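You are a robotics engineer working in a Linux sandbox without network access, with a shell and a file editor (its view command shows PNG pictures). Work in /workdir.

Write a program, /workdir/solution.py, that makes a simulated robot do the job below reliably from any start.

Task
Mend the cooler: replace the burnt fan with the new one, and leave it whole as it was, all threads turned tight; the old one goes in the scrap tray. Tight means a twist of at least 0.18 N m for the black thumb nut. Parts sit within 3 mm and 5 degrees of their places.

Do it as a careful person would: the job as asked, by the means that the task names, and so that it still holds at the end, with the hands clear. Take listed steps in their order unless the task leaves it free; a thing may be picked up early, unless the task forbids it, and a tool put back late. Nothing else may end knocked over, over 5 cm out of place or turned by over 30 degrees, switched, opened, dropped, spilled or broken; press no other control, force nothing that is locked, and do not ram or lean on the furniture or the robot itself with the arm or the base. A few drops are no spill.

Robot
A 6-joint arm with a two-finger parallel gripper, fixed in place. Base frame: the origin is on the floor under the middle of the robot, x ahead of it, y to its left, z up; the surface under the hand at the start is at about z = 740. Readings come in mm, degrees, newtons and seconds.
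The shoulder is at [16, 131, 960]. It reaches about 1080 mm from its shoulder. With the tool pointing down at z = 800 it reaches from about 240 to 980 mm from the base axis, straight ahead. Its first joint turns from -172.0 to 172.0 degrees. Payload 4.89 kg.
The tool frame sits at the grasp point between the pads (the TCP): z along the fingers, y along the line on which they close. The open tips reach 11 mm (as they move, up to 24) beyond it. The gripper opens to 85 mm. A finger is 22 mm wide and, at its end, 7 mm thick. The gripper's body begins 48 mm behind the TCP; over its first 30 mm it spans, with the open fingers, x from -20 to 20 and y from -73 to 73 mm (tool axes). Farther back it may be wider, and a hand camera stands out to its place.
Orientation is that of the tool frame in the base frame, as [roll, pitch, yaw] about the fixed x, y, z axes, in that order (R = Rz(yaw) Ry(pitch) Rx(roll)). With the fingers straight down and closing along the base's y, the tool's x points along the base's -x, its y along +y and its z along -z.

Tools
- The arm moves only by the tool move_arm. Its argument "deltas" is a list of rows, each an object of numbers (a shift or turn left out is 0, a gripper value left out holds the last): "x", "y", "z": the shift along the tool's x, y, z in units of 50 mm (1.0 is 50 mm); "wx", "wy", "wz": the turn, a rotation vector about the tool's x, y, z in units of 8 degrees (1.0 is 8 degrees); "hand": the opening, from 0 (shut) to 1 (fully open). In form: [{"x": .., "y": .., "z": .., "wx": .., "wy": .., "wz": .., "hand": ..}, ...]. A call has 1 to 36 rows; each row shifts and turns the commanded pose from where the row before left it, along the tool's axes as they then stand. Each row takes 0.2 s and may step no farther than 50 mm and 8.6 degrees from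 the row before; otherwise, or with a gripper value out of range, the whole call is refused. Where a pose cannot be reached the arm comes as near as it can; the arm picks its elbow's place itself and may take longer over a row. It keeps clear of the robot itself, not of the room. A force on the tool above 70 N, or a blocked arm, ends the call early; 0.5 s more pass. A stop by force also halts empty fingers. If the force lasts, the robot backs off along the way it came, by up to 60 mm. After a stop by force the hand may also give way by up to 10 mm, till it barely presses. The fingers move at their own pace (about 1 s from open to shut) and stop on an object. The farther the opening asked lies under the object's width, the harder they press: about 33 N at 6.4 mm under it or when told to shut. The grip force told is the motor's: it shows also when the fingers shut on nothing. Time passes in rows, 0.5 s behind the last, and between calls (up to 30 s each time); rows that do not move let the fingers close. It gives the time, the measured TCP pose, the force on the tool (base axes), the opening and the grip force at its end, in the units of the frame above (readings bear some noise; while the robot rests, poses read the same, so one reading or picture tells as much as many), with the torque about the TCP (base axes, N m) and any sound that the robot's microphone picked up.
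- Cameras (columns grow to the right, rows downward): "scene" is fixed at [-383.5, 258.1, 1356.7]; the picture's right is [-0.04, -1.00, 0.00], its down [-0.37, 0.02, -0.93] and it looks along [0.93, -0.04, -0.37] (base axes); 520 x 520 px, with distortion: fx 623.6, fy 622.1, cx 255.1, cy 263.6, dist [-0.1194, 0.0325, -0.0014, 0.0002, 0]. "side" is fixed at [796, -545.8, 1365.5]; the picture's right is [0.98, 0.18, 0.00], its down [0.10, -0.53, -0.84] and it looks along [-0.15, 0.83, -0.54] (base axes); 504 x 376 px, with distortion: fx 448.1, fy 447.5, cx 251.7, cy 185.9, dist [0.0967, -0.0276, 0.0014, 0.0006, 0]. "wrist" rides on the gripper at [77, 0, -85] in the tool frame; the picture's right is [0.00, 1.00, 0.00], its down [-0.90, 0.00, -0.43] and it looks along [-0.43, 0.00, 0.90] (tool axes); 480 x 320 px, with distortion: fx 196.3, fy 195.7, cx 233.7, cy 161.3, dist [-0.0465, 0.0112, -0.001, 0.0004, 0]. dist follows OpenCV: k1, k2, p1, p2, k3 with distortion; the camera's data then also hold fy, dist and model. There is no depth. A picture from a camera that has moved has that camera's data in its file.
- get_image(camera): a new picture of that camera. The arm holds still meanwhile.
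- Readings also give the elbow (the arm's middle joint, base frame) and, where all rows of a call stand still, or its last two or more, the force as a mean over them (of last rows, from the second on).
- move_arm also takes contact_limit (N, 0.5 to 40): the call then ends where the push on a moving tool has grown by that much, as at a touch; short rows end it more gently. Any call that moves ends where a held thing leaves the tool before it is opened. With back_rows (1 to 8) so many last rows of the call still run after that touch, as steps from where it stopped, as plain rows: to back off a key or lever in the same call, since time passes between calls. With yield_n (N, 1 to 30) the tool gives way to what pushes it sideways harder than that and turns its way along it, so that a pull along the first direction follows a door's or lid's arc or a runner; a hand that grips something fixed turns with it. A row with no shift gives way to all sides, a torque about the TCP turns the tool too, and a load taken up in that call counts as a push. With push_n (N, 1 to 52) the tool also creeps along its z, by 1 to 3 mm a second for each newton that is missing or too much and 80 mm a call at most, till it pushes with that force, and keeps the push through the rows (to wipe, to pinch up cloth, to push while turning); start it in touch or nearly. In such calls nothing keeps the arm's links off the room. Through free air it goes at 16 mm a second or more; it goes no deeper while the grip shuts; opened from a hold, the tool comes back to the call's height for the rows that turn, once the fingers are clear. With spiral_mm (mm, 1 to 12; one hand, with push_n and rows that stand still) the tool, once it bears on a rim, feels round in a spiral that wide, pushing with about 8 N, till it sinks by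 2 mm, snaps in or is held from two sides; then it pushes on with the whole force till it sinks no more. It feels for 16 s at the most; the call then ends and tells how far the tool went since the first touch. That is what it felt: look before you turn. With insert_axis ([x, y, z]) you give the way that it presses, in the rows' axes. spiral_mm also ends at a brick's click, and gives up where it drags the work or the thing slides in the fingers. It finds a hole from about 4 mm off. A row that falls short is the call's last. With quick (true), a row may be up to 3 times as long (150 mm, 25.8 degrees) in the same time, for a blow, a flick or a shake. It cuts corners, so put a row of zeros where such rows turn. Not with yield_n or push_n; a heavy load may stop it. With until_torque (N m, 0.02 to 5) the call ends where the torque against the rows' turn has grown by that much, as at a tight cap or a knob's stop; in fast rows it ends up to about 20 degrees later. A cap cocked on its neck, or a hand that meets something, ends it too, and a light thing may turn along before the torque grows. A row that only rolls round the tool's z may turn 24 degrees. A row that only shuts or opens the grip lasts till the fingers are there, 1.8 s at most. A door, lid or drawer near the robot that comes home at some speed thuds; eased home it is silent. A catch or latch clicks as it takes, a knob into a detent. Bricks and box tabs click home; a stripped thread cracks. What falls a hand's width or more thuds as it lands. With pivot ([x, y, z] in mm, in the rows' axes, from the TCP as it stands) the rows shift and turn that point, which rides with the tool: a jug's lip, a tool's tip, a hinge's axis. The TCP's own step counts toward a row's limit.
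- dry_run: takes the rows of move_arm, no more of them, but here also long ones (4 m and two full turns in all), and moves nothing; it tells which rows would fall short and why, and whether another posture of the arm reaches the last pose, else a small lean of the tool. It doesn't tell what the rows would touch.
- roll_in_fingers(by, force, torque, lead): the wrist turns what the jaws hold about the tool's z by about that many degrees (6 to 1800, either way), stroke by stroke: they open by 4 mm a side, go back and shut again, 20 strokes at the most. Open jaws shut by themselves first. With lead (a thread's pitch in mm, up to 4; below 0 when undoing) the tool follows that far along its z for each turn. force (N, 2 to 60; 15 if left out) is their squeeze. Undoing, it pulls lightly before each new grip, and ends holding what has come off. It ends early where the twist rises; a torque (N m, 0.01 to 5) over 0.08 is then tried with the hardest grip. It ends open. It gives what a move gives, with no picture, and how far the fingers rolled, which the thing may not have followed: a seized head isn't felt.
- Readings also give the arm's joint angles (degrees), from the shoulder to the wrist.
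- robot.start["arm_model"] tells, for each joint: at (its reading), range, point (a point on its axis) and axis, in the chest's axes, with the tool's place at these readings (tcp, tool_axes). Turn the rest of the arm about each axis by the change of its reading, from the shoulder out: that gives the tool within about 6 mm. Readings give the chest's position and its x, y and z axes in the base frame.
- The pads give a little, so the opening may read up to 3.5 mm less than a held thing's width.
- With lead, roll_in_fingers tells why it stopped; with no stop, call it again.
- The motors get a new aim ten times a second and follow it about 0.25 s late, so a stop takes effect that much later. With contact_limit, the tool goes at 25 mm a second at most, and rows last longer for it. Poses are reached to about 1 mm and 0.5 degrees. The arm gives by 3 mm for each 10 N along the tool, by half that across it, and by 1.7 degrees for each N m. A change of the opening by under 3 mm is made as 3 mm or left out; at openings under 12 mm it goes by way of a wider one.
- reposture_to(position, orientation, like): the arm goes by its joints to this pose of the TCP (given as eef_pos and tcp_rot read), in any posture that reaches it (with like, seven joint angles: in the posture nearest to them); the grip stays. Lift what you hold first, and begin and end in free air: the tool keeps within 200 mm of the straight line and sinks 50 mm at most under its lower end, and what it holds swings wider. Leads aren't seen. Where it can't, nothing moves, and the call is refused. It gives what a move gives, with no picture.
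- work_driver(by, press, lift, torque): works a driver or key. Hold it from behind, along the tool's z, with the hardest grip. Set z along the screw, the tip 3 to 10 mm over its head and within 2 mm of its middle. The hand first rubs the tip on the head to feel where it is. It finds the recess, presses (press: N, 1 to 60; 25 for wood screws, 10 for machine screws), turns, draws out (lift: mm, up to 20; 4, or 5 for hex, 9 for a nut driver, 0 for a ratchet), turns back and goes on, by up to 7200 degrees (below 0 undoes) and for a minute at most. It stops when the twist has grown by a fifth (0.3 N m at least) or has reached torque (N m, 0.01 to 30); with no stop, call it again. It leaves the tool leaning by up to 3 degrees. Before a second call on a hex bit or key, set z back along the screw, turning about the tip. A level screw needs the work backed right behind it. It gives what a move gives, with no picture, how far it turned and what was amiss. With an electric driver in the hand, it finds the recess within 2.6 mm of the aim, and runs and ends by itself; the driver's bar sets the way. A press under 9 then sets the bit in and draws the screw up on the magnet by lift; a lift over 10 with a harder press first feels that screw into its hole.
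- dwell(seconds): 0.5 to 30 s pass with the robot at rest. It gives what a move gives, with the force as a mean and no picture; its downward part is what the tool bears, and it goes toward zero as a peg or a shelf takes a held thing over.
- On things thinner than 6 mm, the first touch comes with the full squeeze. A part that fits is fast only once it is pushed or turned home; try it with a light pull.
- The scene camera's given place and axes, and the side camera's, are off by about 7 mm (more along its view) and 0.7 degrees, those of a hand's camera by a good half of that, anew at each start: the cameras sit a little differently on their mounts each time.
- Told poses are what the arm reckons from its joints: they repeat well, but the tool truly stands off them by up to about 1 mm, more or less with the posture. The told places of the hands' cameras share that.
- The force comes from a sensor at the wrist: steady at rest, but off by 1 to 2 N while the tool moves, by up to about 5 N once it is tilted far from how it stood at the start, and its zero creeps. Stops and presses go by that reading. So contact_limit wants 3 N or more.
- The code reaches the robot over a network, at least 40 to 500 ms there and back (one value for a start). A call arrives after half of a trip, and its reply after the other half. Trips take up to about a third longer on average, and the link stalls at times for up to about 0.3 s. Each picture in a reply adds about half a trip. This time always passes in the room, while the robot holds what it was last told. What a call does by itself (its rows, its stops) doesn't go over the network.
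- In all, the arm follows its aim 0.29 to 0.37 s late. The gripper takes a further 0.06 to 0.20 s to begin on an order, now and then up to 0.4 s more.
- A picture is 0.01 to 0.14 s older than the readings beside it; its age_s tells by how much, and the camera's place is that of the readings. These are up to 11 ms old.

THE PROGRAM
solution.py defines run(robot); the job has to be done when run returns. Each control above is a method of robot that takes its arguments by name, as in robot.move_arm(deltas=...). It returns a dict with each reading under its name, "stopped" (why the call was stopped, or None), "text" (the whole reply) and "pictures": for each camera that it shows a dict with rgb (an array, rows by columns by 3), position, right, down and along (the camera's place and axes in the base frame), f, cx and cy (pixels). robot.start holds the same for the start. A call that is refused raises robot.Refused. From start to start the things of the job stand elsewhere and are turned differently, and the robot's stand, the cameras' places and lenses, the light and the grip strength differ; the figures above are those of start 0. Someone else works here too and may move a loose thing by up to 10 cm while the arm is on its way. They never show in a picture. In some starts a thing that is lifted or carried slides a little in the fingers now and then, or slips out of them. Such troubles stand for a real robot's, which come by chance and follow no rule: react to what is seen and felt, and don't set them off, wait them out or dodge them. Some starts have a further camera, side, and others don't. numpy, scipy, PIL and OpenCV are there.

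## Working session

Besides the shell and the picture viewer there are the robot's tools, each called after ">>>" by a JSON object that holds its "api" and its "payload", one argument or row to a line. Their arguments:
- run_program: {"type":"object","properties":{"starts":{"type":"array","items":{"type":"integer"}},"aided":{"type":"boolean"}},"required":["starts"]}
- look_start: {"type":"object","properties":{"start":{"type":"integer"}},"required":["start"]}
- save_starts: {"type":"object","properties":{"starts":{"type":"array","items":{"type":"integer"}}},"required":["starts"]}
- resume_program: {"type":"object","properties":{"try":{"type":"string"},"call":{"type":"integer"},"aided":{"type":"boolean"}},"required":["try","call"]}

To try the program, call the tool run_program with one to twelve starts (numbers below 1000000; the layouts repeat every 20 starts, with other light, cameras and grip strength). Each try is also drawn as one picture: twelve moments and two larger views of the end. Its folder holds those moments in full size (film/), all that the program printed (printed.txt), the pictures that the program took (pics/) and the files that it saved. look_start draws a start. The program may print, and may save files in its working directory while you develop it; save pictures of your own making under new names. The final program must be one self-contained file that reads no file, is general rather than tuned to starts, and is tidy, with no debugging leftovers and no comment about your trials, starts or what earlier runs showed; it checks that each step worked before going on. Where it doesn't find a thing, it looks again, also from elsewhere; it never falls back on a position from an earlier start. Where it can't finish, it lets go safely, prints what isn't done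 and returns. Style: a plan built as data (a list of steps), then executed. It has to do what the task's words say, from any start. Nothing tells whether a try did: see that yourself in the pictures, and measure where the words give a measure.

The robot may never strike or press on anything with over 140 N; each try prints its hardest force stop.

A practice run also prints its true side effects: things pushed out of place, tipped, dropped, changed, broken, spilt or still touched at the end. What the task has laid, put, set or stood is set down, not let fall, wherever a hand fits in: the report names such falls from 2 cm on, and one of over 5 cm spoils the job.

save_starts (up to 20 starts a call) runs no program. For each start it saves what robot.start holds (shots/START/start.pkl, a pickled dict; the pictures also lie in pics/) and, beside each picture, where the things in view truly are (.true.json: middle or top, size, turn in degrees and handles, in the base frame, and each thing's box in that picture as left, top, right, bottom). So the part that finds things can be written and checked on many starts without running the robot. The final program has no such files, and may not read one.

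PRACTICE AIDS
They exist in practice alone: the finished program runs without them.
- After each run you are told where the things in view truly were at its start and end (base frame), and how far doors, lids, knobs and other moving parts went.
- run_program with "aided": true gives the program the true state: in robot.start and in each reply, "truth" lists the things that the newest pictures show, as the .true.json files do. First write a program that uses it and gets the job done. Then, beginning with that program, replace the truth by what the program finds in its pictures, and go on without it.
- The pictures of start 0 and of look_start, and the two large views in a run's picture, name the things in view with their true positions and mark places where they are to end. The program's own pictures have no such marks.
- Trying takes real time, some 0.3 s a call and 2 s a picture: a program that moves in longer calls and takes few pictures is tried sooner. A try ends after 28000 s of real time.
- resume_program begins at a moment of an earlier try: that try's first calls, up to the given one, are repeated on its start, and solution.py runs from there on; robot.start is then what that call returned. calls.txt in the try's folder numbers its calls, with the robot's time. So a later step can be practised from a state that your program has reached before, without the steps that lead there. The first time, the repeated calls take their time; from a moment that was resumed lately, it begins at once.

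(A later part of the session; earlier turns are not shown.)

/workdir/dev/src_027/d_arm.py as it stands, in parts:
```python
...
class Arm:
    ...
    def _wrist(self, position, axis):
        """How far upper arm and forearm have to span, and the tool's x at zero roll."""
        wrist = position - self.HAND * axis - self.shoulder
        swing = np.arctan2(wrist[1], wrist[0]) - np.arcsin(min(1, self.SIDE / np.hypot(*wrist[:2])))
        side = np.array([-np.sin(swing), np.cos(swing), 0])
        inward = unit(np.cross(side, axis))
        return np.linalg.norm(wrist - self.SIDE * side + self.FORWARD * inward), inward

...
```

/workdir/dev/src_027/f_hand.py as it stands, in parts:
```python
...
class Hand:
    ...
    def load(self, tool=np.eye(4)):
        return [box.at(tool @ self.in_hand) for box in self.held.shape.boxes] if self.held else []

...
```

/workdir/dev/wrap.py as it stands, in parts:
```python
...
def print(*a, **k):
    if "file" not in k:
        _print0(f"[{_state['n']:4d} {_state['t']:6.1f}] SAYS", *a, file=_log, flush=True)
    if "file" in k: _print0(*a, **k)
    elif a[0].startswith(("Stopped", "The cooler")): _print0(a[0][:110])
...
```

>>> {"api": "run_program", "payload": {
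  "starts": [72,73,74,75,76,77,78,79,80,81,82,83]
}}

```text
start 72: the program ran to its end; ended at 1024 s after 613 calls; force stops 0; side effects: none; picture: runs/027_start72/film.png
truly, at the start (base frame, mm): fan middle [680.0, -156.0, 800.0], turned -90.0 degrees; fan middle [775.0, -230.0, 754.0], turned 7.0 degrees; fan middle [680.0, -244.0, 800.0], turned -90.0 degrees; blue fan frame middle [680.0, -200.0, 819.0], turned -90.0 degrees; yellow filter cassette middle [680.0, -200.0, 830.0], turned -90.0 degrees; fan grille middle [680.0, -200.0, 840.0], turned -90.0 degrees; black thumb nut middle [680.0, -118.0, 853.0], turned -90.0 degrees; black thumb nut middle [680.0, -282.0, 853.0], turned -90.0 degrees; burnt fan middle [680.0, -200.0, 800.0], turned -90.0 degrees; scrap tray top [700.0, -555.0, 744.0], turned -90.0 degrees
truly, at the end (base frame, mm): fan middle [680.0, -156.0, 800.0], turned -90.0 degrees; fan middle [680.0, -199.0, 800.0], turned 90.0 degrees; fan middle [680.0, -244.0, 800.0], turned -90.0 degrees; blue fan frame middle [681.0, -200.0, 819.0], turned -90.0 degrees; yellow filter cassette middle [681.0, -200.0, 830.0], turned -90.0 degrees; fan grille middle [680.0, -200.0, 840.0], turned -90.0 degrees; black thumb nut middle [680.0, -118.0, 854.0], turned 94.0 degrees; black thumb nut middle [680.0, -282.0, 853.0], turned -107.0 degrees; burnt fan middle [701.0, -555.0, 758.0], turned -92.0 degrees; scrap tray top [700.0, -555.0, 744.0], turned -90.0 degrees; leaflet middle [937.0, -225.0, 873.0], turned -85.0 degrees
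The right nut stands against 0.36 N m.
The left nut stands against 0.41 N m.
The right nut stands against 0.36 N m.
The cooler is mended.

start 73: the program ran to its end; ended at 1047 s after 567 calls; force stops 0; side effects: none; picture: runs/027_start73/film.png
truly, at the start (base frame, mm): fan middle [680.0, -156.0, 800.0], turned -90.0 degrees; fan middle [546.0, -246.0, 754.0], turned -77.0 degrees; fan middle [680.0, -244.0, 800.0], turned -90.0 degrees; blue fan frame middle [680.0, -200.0, 819.0], turned -90.0 degrees; yellow filter cassette middle [680.0, -200.0, 830.0], turned -90.0 degrees; fan grille middle [680.0, -200.0, 840.0], turned -90.0 degrees; black thumb nut middle [680.0, -118.0, 853.0], turned -90.0 degrees; black thumb nut middle [680.0, -282.0, 853.0], turned -90.0 degrees; burnt fan middle [680.0, -200.0, 800.0], turned -90.0 degrees; scrap tray top [700.0, -555.0, 744.0], turned -90.0 degrees
truly, at the end (base frame, mm): fan middle [680.0, -156.0, 800.0], turned -90.0 degrees; fan middle [680.0, -200.0, 800.0], turned -90.0 degrees; fan middle [680.0, -244.0, 800.0], turned -90.0 degrees; blue fan frame middle [680.0, -201.0, 819.0], turned -90.0 degrees; yellow filter cassette middle [681.0, -200.0, 830.0], turned -90.0 degrees; fan grille middle [680.0, -201.0, 840.0], turned -90.0 degrees; black thumb nut middle [680.0, -118.0, 854.0], turned 76.0 degrees; black thumb nut middle [680.0, -282.0, 853.0], turned -94.0 degrees; burnt fan middle [702.0, -556.0, 758.0], turned -90.0 degrees; scrap tray top [700.0, -555.0, 744.0], turned -90.0 degrees; leaflet middle [913.0, -232.0, 873.0], turned -82.0 degrees
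The right nut stands against 0.39 N m.
The left nut stands against 0.35 N m.
The right nut stands against 0.42 N m.
The cooler is mended.

start 74: the program ran to its end; ended at 997 s after 570 calls; force stops 0; side effects: none; picture: runs/027_start74/film.png
truly, at the start (base frame, mm): fan middle [680.0, -306.0, 800.0], turned -90.0 degrees; fan middle [782.0, -338.0, 754.0], turned 69.0 degrees; fan middle [680.0, -394.0, 800.0], turned -90.0 degrees; blue fan frame middle [680.0, -350.0, 819.0], turned -90.0 degrees; yellow filter cassette middle [680.0, -350.0, 830.0], turned -90.0 degrees; fan grille middle [680.0, -350.0, 840.0], turned -90.0 degrees; black thumb nut middle [680.0, -268.0, 853.0], turned -90.0 degrees; black thumb nut middle [680.0, -432.0, 853.0], turned -90.0 degrees; burnt fan middle [680.0, -350.0, 800.0], turned -90.0 degrees; scrap tray top [700.0, -705.0, 744.0], turned -90.0 degrees
truly, at the end (base frame, mm): fan middle [680.0, -306.0, 800.0], turned -90.0 degrees; fan middle [681.0, -350.0, 800.0], turned 0.0 degrees; fan middle [680.0, -394.0, 800.0], turned -90.0 degrees; blue fan frame middle [680.0, -350.0, 819.0], turned -90.0 degrees; yellow filter cassette middle [680.0, -350.0, 830.0], turned -90.0 degrees; fan grille middle [680.0, -349.0, 840.0], turned -90.0 degrees; black thumb nut middle [680.0, -268.0, 854.0], turned -67.0 degrees; black thumb nut middle [680.0, -432.0, 853.0], turned -99.0 degrees; burnt fan middle [701.0, -680.0, 758.0], turned -89.0 degrees; scrap tray top [700.0, -705.0, 744.0], turned -90.0 degrees; leaflet middle [935.0, -405.0, 873.0], turned -92.0 degrees
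The right nut stands against 0.37 N m.
The left nut stands against 0.35 N m.
The right nut stands against 0.40 N m.
The cooler is mended.

start 75: the program ran to its end; ended at 980 s after 608 calls; force stops 0; side effects: none; picture: runs/027_start75/film.png
truly, at the start (base frame, mm): fan middle [680.0, -256.0, 800.0], turned -90.0 degrees; fan middle [777.0, -486.0, 754.0], turned 97.0 degrees; fan middle [680.0, -344.0, 800.0], turned -90.0 degrees; blue fan frame middle [680.0, -300.0, 819.0], turned -90.0 degrees; yellow filter cassette middle [680.0, -300.0, 830.0], turned -90.0 degrees; fan grille middle [680.0, -300.0, 840.0], turned -90.0 degrees; black thumb nut middle [680.0, -218.0, 853.0], turned -90.0 degrees; black thumb nut middle [680.0, -382.0, 853.0], turned -90.0 degrees; burnt fan middle [680.0, -300.0, 800.0], turned -90.0 degrees; scrap tray top [700.0, -655.0, 744.0], turned -90.0 degrees
truly, at the end (base frame, mm): fan middle [680.0, -256.0, 800.0], turned -90.0 degrees; fan middle [681.0, -299.0, 800.0], turned 90.0 degrees; fan middle [680.0, -344.0, 800.0], turned -90.0 degrees; blue fan frame middle [681.0, -300.0, 819.0], turned -90.0 degrees; yellow filter cassette middle [680.0, -299.0, 830.0], turned -90.0 degrees; fan grille middle [680.0, -300.0, 840.0], turned -90.0 degrees; black thumb nut middle [680.0, -218.0, 854.0], turned 109.0 degrees; black thumb nut middle [680.0, -382.0, 853.0], turned -100.0 degrees; burnt fan middle [702.0, -636.0, 758.0], turned -90.0 degrees; scrap tray top [700.0, -655.0, 744.0], turned -90.0 degrees; leaflet middle [930.0, -353.0, 873.0], turned -89.0 degrees
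The right nut stands against 0.37 N m.
The left nut stands against 0.33 N m.
The right nut stands against 0.49 N m.
The cooler is mended.

start 76: the program ran to its end; ended at 921 s after 573 calls; force stops 0; side effects: none; picture: runs/027_start76/film.png
truly, at the start (base frame, mm): fan middle [630.0, -256.0, 800.0], turned -90.0 degrees; fan middle [597.0, -499.0, 754.0], turned 116.0 degrees; fan middle [630.0, -344.0, 800.0], turned -90.0 degrees; blue fan frame middle [630.0, -300.0, 819.0], turned -90.0 degrees; yellow filter cassette middle [630.0, -300.0, 830.0], turned -90.0 degrees; fan grille middle [630.0, -300.0, 840.0], turned -90.0 degrees; black thumb nut middle [630.0, -218.0, 853.0], turned -90.0 degrees; black thumb nut middle [630.0, -382.0, 853.0], turned -90.0 degrees; burnt fan middle [630.0, -300.0, 800.0], turned -90.0 degrees; scrap tray top [650.0, -655.0, 744.0], turned -90.0 degrees
truly, at the end (base frame, mm): fan middle [630.0, -256.0, 800.0], turned -90.0 degrees; fan middle [630.0, -300.0, 800.0], turned -180.0 degrees; fan middle [630.0, -344.0, 800.0], turned -90.0 degrees; blue fan frame middle [631.0, -300.0, 819.0], turned -90.0 degrees; yellow filter cassette middle [631.0, -300.0, 830.0], turned -90.0 degrees; fan grille middle [630.0, -300.0, 840.0], turned -90.0 degrees; black thumb nut middle [630.0, -218.0, 854.0], turned 122.0 degrees; black thumb nut middle [630.0, -382.0, 853.0], turned -108.0 degrees; burnt fan middle [651.0, -655.0, 758.0], turned -90.0 degrees; scrap tray top [650.0, -655.0, 744.0], turned -90.0 degrees; leaflet middle [829.0, -210.0, 873.0], turned -82.0 degrees
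The right nut stands against 0.37 N m.
The left nut stands against 0.36 N m.
The right nut stands against 0.39 N m.
The cooler is mended.

start 77: the program ran to its end; ended at 1042 s after 555 calls; force stops 0; side effects: none; picture: runs/027_start77/film.png
truly, at the start (base frame, mm): fan middle [680.0, -106.0, 800.0], turned -90.0 degrees; fan middle [632.0, -323.0, 754.0], turned -144.0 degrees; fan middle [680.0, -194.0, 800.0], turned -90.0 degrees; blue fan frame middle [680.0, -150.0, 819.0], turned -90.0 degrees; yellow filter cassette middle [680.0, -150.0, 830.0], turned -90.0 degrees; fan grille middle [680.0, -150.0, 840.0], turned -90.0 degrees; black thumb nut middle [680.0, -68.0, 853.0], turned -90.0 degrees; black thumb nut middle [680.0, -232.0, 853.0], turned -90.0 degrees; burnt fan middle [680.0, -150.0, 800.0], turned -90.0 degrees; scrap tray top [676.0, -457.0, 744.0], turned 172.0 degrees
truly, at the end (base frame, mm): fan middle [680.0, -106.0, 800.0], turned -90.0 degrees; fan middle [680.0, -150.0, 800.0], turned 180.0 degrees; fan middle [680.0, -194.0, 800.0], turned -90.0 degrees; blue fan frame middle [680.0, -150.0, 819.0], turned -90.0 degrees; yellow filter cassette middle [680.0, -151.0, 830.0], turned -90.0 degrees; fan grille middle [680.0, -151.0, 840.0], turned -90.0 degrees; black thumb nut middle [680.0, -68.0, 853.0], turned 60.0 degrees; black thumb nut middle [680.0, -232.0, 853.0], turned -66.0 degrees; burnt fan middle [677.0, -458.0, 758.0], turned -98.0 degrees; scrap tray top [676.0, -457.0, 744.0], turned 172.0 degrees; leaflet middle [905.0, -242.0, 873.0], turned -97.0 degrees; scrap tray middle [676.0, -457.0, 755.0], turned 172.0 degrees
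The right nut stands against 0.40 N m.
The left nut stands against 0.36 N m.
The right nut stands against 0.34 N m.
The cooler is mended.

start 78: the program ran to its end; ended at 1195 s after 657 calls; force stops 0; side effects: none; picture: runs/027_start78/film.png
truly, at the start (base frame, mm): fan middle [591.0, 441.0, 800.0], turned -45.0 degrees; fan middle [693.0, 243.0, 754.0], turned 149.0 degrees; fan middle [653.0, 379.0, 800.0], turned -45.0 degrees; blue fan frame middle [622.0, 410.0, 819.0], turned -45.0 degrees; yellow filter cassette middle [622.0, 410.0, 830.0], turned -45.0 degrees; fan grille middle [622.0, 410.0, 840.0], turned -45.0 degrees; black thumb nut middle [564.0, 468.0, 853.0], turned -45.0 degrees; black thumb nut middle [680.0, 352.0, 853.0], turned -45.0 degrees; burnt fan middle [622.0, 410.0, 800.0], turned -45.0 degrees; scrap tray top [887.0, 173.0, 744.0], turned -45.0 degrees
truly, at the end (base frame, mm): fan middle [591.0, 441.0, 800.0], turned -45.0 degrees; fan middle [623.0, 410.0, 800.0], turned 135.0 degrees; fan middle [653.0, 379.0, 800.0], turned -45.0 degrees; blue fan frame middle [623.0, 410.0, 819.0], turned -45.0 degrees; yellow filter cassette middle [622.0, 410.0, 830.0], turned -46.0 degrees; fan grille middle [622.0, 411.0, 840.0], turned -46.0 degrees; black thumb nut middle [564.0, 468.0, 854.0], turned -25.0 degrees; black thumb nut middle [680.0, 352.0, 853.0], turned -56.0 degrees; burnt fan middle [890.0, 173.0, 758.0], turned -46.0 degrees; scrap tray top [887.0, 173.0, 744.0], turned -45.0 degrees; leaflet middle [750.0, 633.0, 873.0], turned -42.0 degrees
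seat the new fan: the new fan slipped from the fingers
The right nut stands against 0.37 N m.
The left nut stands against 0.36 N m.
The right nut stands against 0.44 N m.
The cooler is mended.

start 79: the program ran to its end; ended at 1119 s after 573 calls; force stops 0; side effects: none; picture: runs/027_start79/film.png
truly, at the start (base frame, mm): fan middle [780.0, -156.0, 800.0], turned -90.0 degrees; fan middle [828.0, -436.0, 754.0], turned 108.0 degrees; fan middle [780.0, -244.0, 800.0], turned -90.0 degrees; blue fan frame middle [780.0, -200.0, 819.0], turned -90.0 degrees; yellow filter cassette middle [780.0, -200.0, 830.0], turned -90.0 degrees; fan grille middle [780.0, -200.0, 840.0], turned -90.0 degrees; black thumb nut middle [780.0, -118.0, 853.0], turned -90.0 degrees; black thumb nut middle [780.0, -282.0, 853.0], turned -90.0 degrees; burnt fan middle [780.0, -200.0, 800.0], turned -90.0 degrees; scrap tray top [800.0, -555.0, 744.0], turned -90.0 degrees
truly, at the end (base frame, mm): fan middle [780.0, -156.0, 800.0], turned -90.0 degrees; fan middle [780.0, -200.0, 800.0], turned 180.0 degrees; fan middle [780.0, -244.0, 800.0], turned -90.0 degrees; blue fan frame middle [780.0, -200.0, 819.0], turned -90.0 degrees; yellow filter cassette middle [781.0, -201.0, 830.0], turned -90.0 degrees; fan grille middle [780.0, -201.0, 840.0], turned -90.0 degrees; black thumb nut middle [780.0, -118.0, 854.0], turned 105.0 degrees; black thumb nut middle [780.0, -282.0, 853.0], turned 151.0 degrees; burnt fan middle [774.0, -555.0, 758.0], turned -180.0 degrees; scrap tray top [800.0, -555.0, 744.0], turned -90.0 degrees; leaflet middle [1025.0, -179.0, 873.0], turned -86.0 degrees
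screw on the right nut: the right nut is not where it was
The right nut stands against 0.38 N m.
The left nut stands against 0.36 N m.
The right nut stands against 0.51 N m.
The cooler is mended.

start 80: the program ran to its end; ended at 964 s after 596 calls; force stops 0; side effects: none; picture: runs/027_start80/film.png
truly, at the start (base frame, mm): fan middle [591.0, 300.0, 800.0], turned -45.0 degrees; fan middle [828.0, 138.0, 754.0], turned 33.0 degrees; fan middle [653.0, 238.0, 800.0], turned -45.0 degrees; blue fan frame middle [622.0, 269.0, 819.0], turned -45.0 degrees; yellow filter cassette middle [622.0, 269.0, 830.0], turned -45.0 degrees; fan grille middle [622.0, 269.0, 840.0], turned -45.0 degrees; black thumb nut middle [564.0, 327.0, 853.0], turned -45.0 degrees; black thumb nut middle [680.0, 211.0, 853.0], turned -45.0 degrees; burnt fan middle [622.0, 269.0, 800.0], turned -45.0 degrees; scrap tray top [887.0, 32.0, 744.0], turned -45.0 degrees
truly, at the end (base frame, mm): fan middle [591.0, 300.0, 800.0], turned -45.0 degrees; fan middle [622.0, 269.0, 800.0], turned 45.0 degrees; fan middle [653.0, 238.0, 800.0], turned -45.0 degrees; blue fan frame middle [623.0, 268.0, 819.0], turned -46.0 degrees; yellow filter cassette middle [623.0, 269.0, 830.0], turned -45.0 degrees; fan grille middle [623.0, 269.0, 840.0], turned -45.0 degrees; black thumb nut middle [564.0, 327.0, 854.0], turned 168.0 degrees; black thumb nut middle [680.0, 211.0, 853.0], turned -80.0 degrees; burnt fan middle [890.0, 31.0, 758.0], turned -45.0 degrees; scrap tray top [887.0, 32.0, 744.0], turned -45.0 degrees; leaflet middle [878.0, 343.0, 873.0], turned -42.0 degrees
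The right nut stands against 0.38 N m.
The left nut stands against 0.35 N m.
The right nut stands against 0.42 N m.
The cooler is mended.

start 81: the program ran to its end; ended at 1033 s after 555 calls; force stops 0; side effects: none; picture: runs/027_start81/film.png
truly, at the start (base frame, mm): fan middle [630.0, -106.0, 800.0], turned -90.0 degrees; fan middle [644.0, -332.0, 754.0], turned -99.0 degrees; fan middle [630.0, -194.0, 800.0], turned -90.0 degrees; blue fan frame middle [630.0, -150.0, 819.0], turned -90.0 degrees; yellow filter cassette middle [630.0, -150.0, 830.0], turned -90.0 degrees; fan grille middle [630.0, -150.0, 840.0], turned -90.0 degrees; black thumb nut middle [630.0, -68.0, 853.0], turned -90.0 degrees; black thumb nut middle [630.0, -232.0, 853.0], turned -90.0 degrees; burnt fan middle [630.0, -150.0, 800.0], turned -90.0 degrees; scrap tray top [702.0, -451.0, 744.0], turned 106.0 degrees
truly, at the end (base frame, mm): fan middle [630.0, -106.0, 800.0], turned -90.0 degrees; fan middle [630.0, -150.0, 800.0], turned -90.0 degrees; fan middle [630.0, -194.0, 800.0], turned -90.0 degrees; blue fan frame middle [631.0, -150.0, 819.0], turned -90.0 degrees; yellow filter cassette middle [631.0, -149.0, 830.0], turned -90.0 degrees; fan grille middle [630.0, -150.0, 840.0], turned -90.0 degrees; black thumb nut middle [630.0, -68.0, 854.0], turned -148.0 degrees; black thumb nut middle [630.0, -232.0, 853.0], turned -159.0 degrees; burnt fan middle [702.0, -452.0, 758.0], turned -76.0 degrees; scrap tray top [702.0, -451.0, 744.0], turned 106.0 degrees; leaflet middle [876.0, -125.0, 873.0], turned -85.0 degrees; scrap tray middle [702.0, -451.0, 755.0], turned 106.0 degrees
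put back the fan frame: the frame slipped from the fingers
The right nut stands against 0.35 N m.
The left nut stands against 0.36 N m.
The right nut stands against 0.37 N m.
The cooler is mended.

start 82: the program ran to its end; ended at 996 s after 631 calls; force stops 0; side effects: none; picture: runs/027_start82/film.png
truly, at the start (base frame, mm): fan middle [699.0, -542.0, 754.0], turned 65.0 degrees; blue fan frame middle [580.0, -300.0, 819.0], turned -90.0 degrees; yellow filter cassette middle [580.0, -300.0, 830.0], turned -90.0 degrees; fan grille middle [580.0, -300.0, 840.0], turned -90.0 degrees; black thumb nut middle [580.0, -218.0, 853.0], turned -90.0 degrees; black thumb nut middle [580.0, -382.0, 853.0], turned -90.0 degrees; scrap tray top [600.0, -655.0, 744.0], turned -90.0 degrees; leaflet middle [857.0, -298.0, 873.0], turned -89.0 degrees
truly, at the end (base frame, mm): fan middle [580.0, -300.0, 800.0], turned 90.0 degrees; blue fan frame middle [580.0, -300.0, 819.0], turned -90.0 degrees; yellow filter cassette middle [581.0, -300.0, 830.0], turned -90.0 degrees; fan grille middle [581.0, -300.0, 840.0], turned -90.0 degrees; black thumb nut middle [580.0, -218.0, 854.0], turned 88.0 degrees; black thumb nut middle [580.0, -382.0, 853.0], turned -148.0 degrees; burnt fan middle [601.0, -661.0, 758.0], turned -90.0 degrees; scrap tray top [600.0, -655.0, 744.0], turned -90.0 degrees; leaflet middle [857.0, -298.0, 873.0], turned -89.0 degrees
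screw on the right nut: the right nut is not where it was
The right nut stands against 0.38 N m.
The left nut stands against 0.38 N m.
The right nut stands against 0.43 N m.
The cooler is mended.

start 83: the program ran to its end; ended at 1019 s after 575 calls; force stops 0; side effects: none; picture: runs/027_start83/film.png
truly, at the start (base frame, mm): fan middle [680.0, -256.0, 800.0], turned -90.0 degrees; fan middle [514.0, -345.0, 754.0], turned -131.0 degrees; fan middle [680.0, -344.0, 800.0], turned -90.0 degrees; blue fan frame middle [680.0, -300.0, 819.0], turned -90.0 degrees; yellow filter cassette middle [680.0, -300.0, 830.0], turned -90.0 degrees; fan grille middle [680.0, -300.0, 840.0], turned -90.0 degrees; black thumb nut middle [680.0, -218.0, 853.0], turned -90.0 degrees; black thumb nut middle [680.0, -382.0, 853.0], turned -90.0 degrees; burnt fan middle [680.0, -300.0, 800.0], turned -90.0 degrees; scrap tray top [741.0, -543.0, 744.0], turned -178.0 degrees
truly, at the end (base frame, mm): fan middle [680.0, -256.0, 800.0], turned -90.0 degrees; fan middle [681.0, -300.0, 800.0], turned -90.0 degrees; fan middle [680.0, -344.0, 800.0], turned -90.0 degrees; blue fan frame middle [680.0, -300.0, 819.0], turned -90.0 degrees; yellow filter cassette middle [680.0, -299.0, 830.0], turned -90.0 degrees; fan grille middle [681.0, -299.0, 840.0], turned -90.0 degrees; black thumb nut middle [680.0, -218.0, 854.0], turned -63.0 degrees; black thumb nut middle [680.0, -382.0, 853.0], turned -117.0 degrees; burnt fan middle [740.0, -545.0, 758.0], turned -89.0 degrees; scrap tray top [741.0, -543.0, 744.0], turned -178.0 degrees; leaflet middle [961.0, -297.0, 873.0], turned -89.0 degrees; scrap tray middle [741.0, -543.0, 755.0], turned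 -178.0 degrees
put back the fan frame: the fingers met something on their way to the frame
put back the fan frame: the frame is not where it was
The right nut stands against 0.37 N m.
The left nut stands against 0.34 N m.
The right nut stands against 0.35 N m.
The cooler is mended.
```

View /workdir/runs/027_start83/film.png

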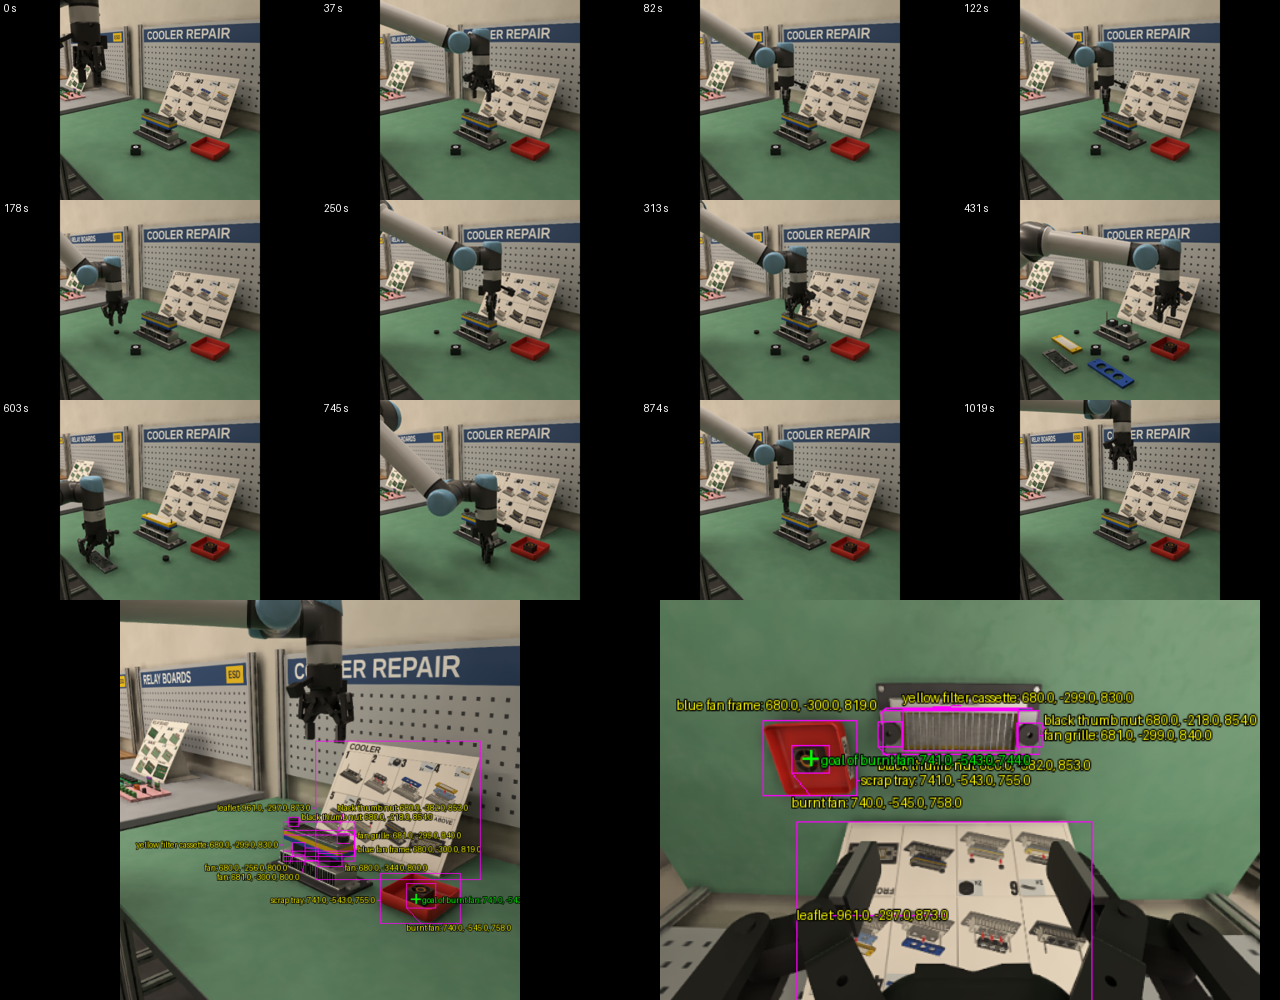

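```bash
cd /workdir && ls runs/027_start83 runs/027_start83/film && ls runs/027_start83/pics | wc -l && ls runs/027_start83/pics | tail -8
```

```text
runs/027_start83:
calls.txt
film
film.png
pics
printed.txt
solution.py

runs/027_start83/film:
00_0s.png
01_37s.png
02_82s.png
03_122s.png
04_178s.png
05_250s.png
06_313s.png
07_431s.png
08_603s.png
09_745s.png
10_874s.png
11_1019s.png
134
621_wrist.json
621_wrist.png
623_wrist.json
623_wrist.png
625_wrist.json
625_wrist.png
628_wrist.json
628_wrist.png
```

```bash
cd /workdir && ls v | head -80; python3 - <<'E'
import glob,json,cv2,numpy as np
# closest views of the fans in the seats, and of the leaflet
for f in sorted(glob.glob('runs/027_start80/pics/*_wrist.json'),key=lambda f:int(f.split('/')[-1].split('_')[0])):
    j=json.load(open(f)); print(f[-14:-11],np.round(j['position']).astype(int),end=' | ')
E
```

```text
a.png
b.png
scene0.png
scenes.png
side0.png
wrists.png
000 [ 176  432 1219] | 005 [ 604    1 1184] | 009 [ 608  241 1145] | 013 [ 416   53 1145] | 022 [ 667  228 1012] | 026 [ 594  228 1012] | 029 [ 594  301 1012] | 033 [ 667  302 1012] | 102 [472 252 897] | 110 [471 252 896] | 173 [710   9 897] | 181 [710  10 896] | 188 [455  -2 892] | 196 [454  -2 892] | 205 [519  61 893] | 212 [519  61 892] | 223 [583 124 892] | 231 [584 124 892] | 234 [658 233 997] | 242 [941 -23 904] | 245 [942 -22 904] | 247 [942 -22 904] | 254 [942 -22 903] | 257 [925  -4 969] | 259 [925  -4 969] | 262 [925  -4 969] | 265 [869  74 898] | 268 [870  75 853] | 275 [870  75 873] | 278 [676 214 985] | 289 [678 212 986] | 299 [678 216 992] | 310 [677 217 992] | 318 [675 217 992] | 329 [674 217 948] | 332 [583 124 892] | 335 [583 124 847] | 341 [584 124 866] | 345 [675 216 978] | 353 [676 214 954] | 359 [676 214 962] | 362 [521  60 891] |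 365 [521  60 846] | 374 [520  61 866] | 377 [677 215 977] | 385 [676 216 955] | 392 [676 215 972] | 395 [456  -3 890] | 398 [456  -3 845] | 406 [454  -3 866] | 409 [674 216 979] | 416 [675 216 957] | 421 [674 216 986] | 424 [484 267 896] | 427 [484 267 851] | 435 [484 268 870] | 438 [642 333 981] | 488 [730  83 895] | 491 [731  83 849] | 496 [731  83 870] | 501 [755 198 981] | 642 [940  44 970] | 644 [940  44 970] | 646 [940  44 970] | 649 [ 585  233 1047] | 
```

```bash
cd /workdir && python3 - <<'E'
import cv2,numpy as np,glob
def L(f,box,k):
    im=cv2.imread(f); x0,y0,x1,y1=box
    return cv2.resize(im[y0:y1,x0:x1],None,fx=k,fy=k,interpolation=cv2.INTER_CUBIC)
p='runs/027_start80/pics/'
a=L(p+'268_wrist.png',(140,90,340,270),3); b=L(p+'329_wrist.png',(140,90,340,270),3)
c=L(p+'234_wrist.png',(140,60,340,240),3); d=L('runs/027_start83/film/11_1019s.png',(170,130,370,310),3)
cv2.imwrite('v/a.png',np.vstack([np.hstack([a,b]),np.hstack([c,d])]))
E
```

```text
(no output)
```

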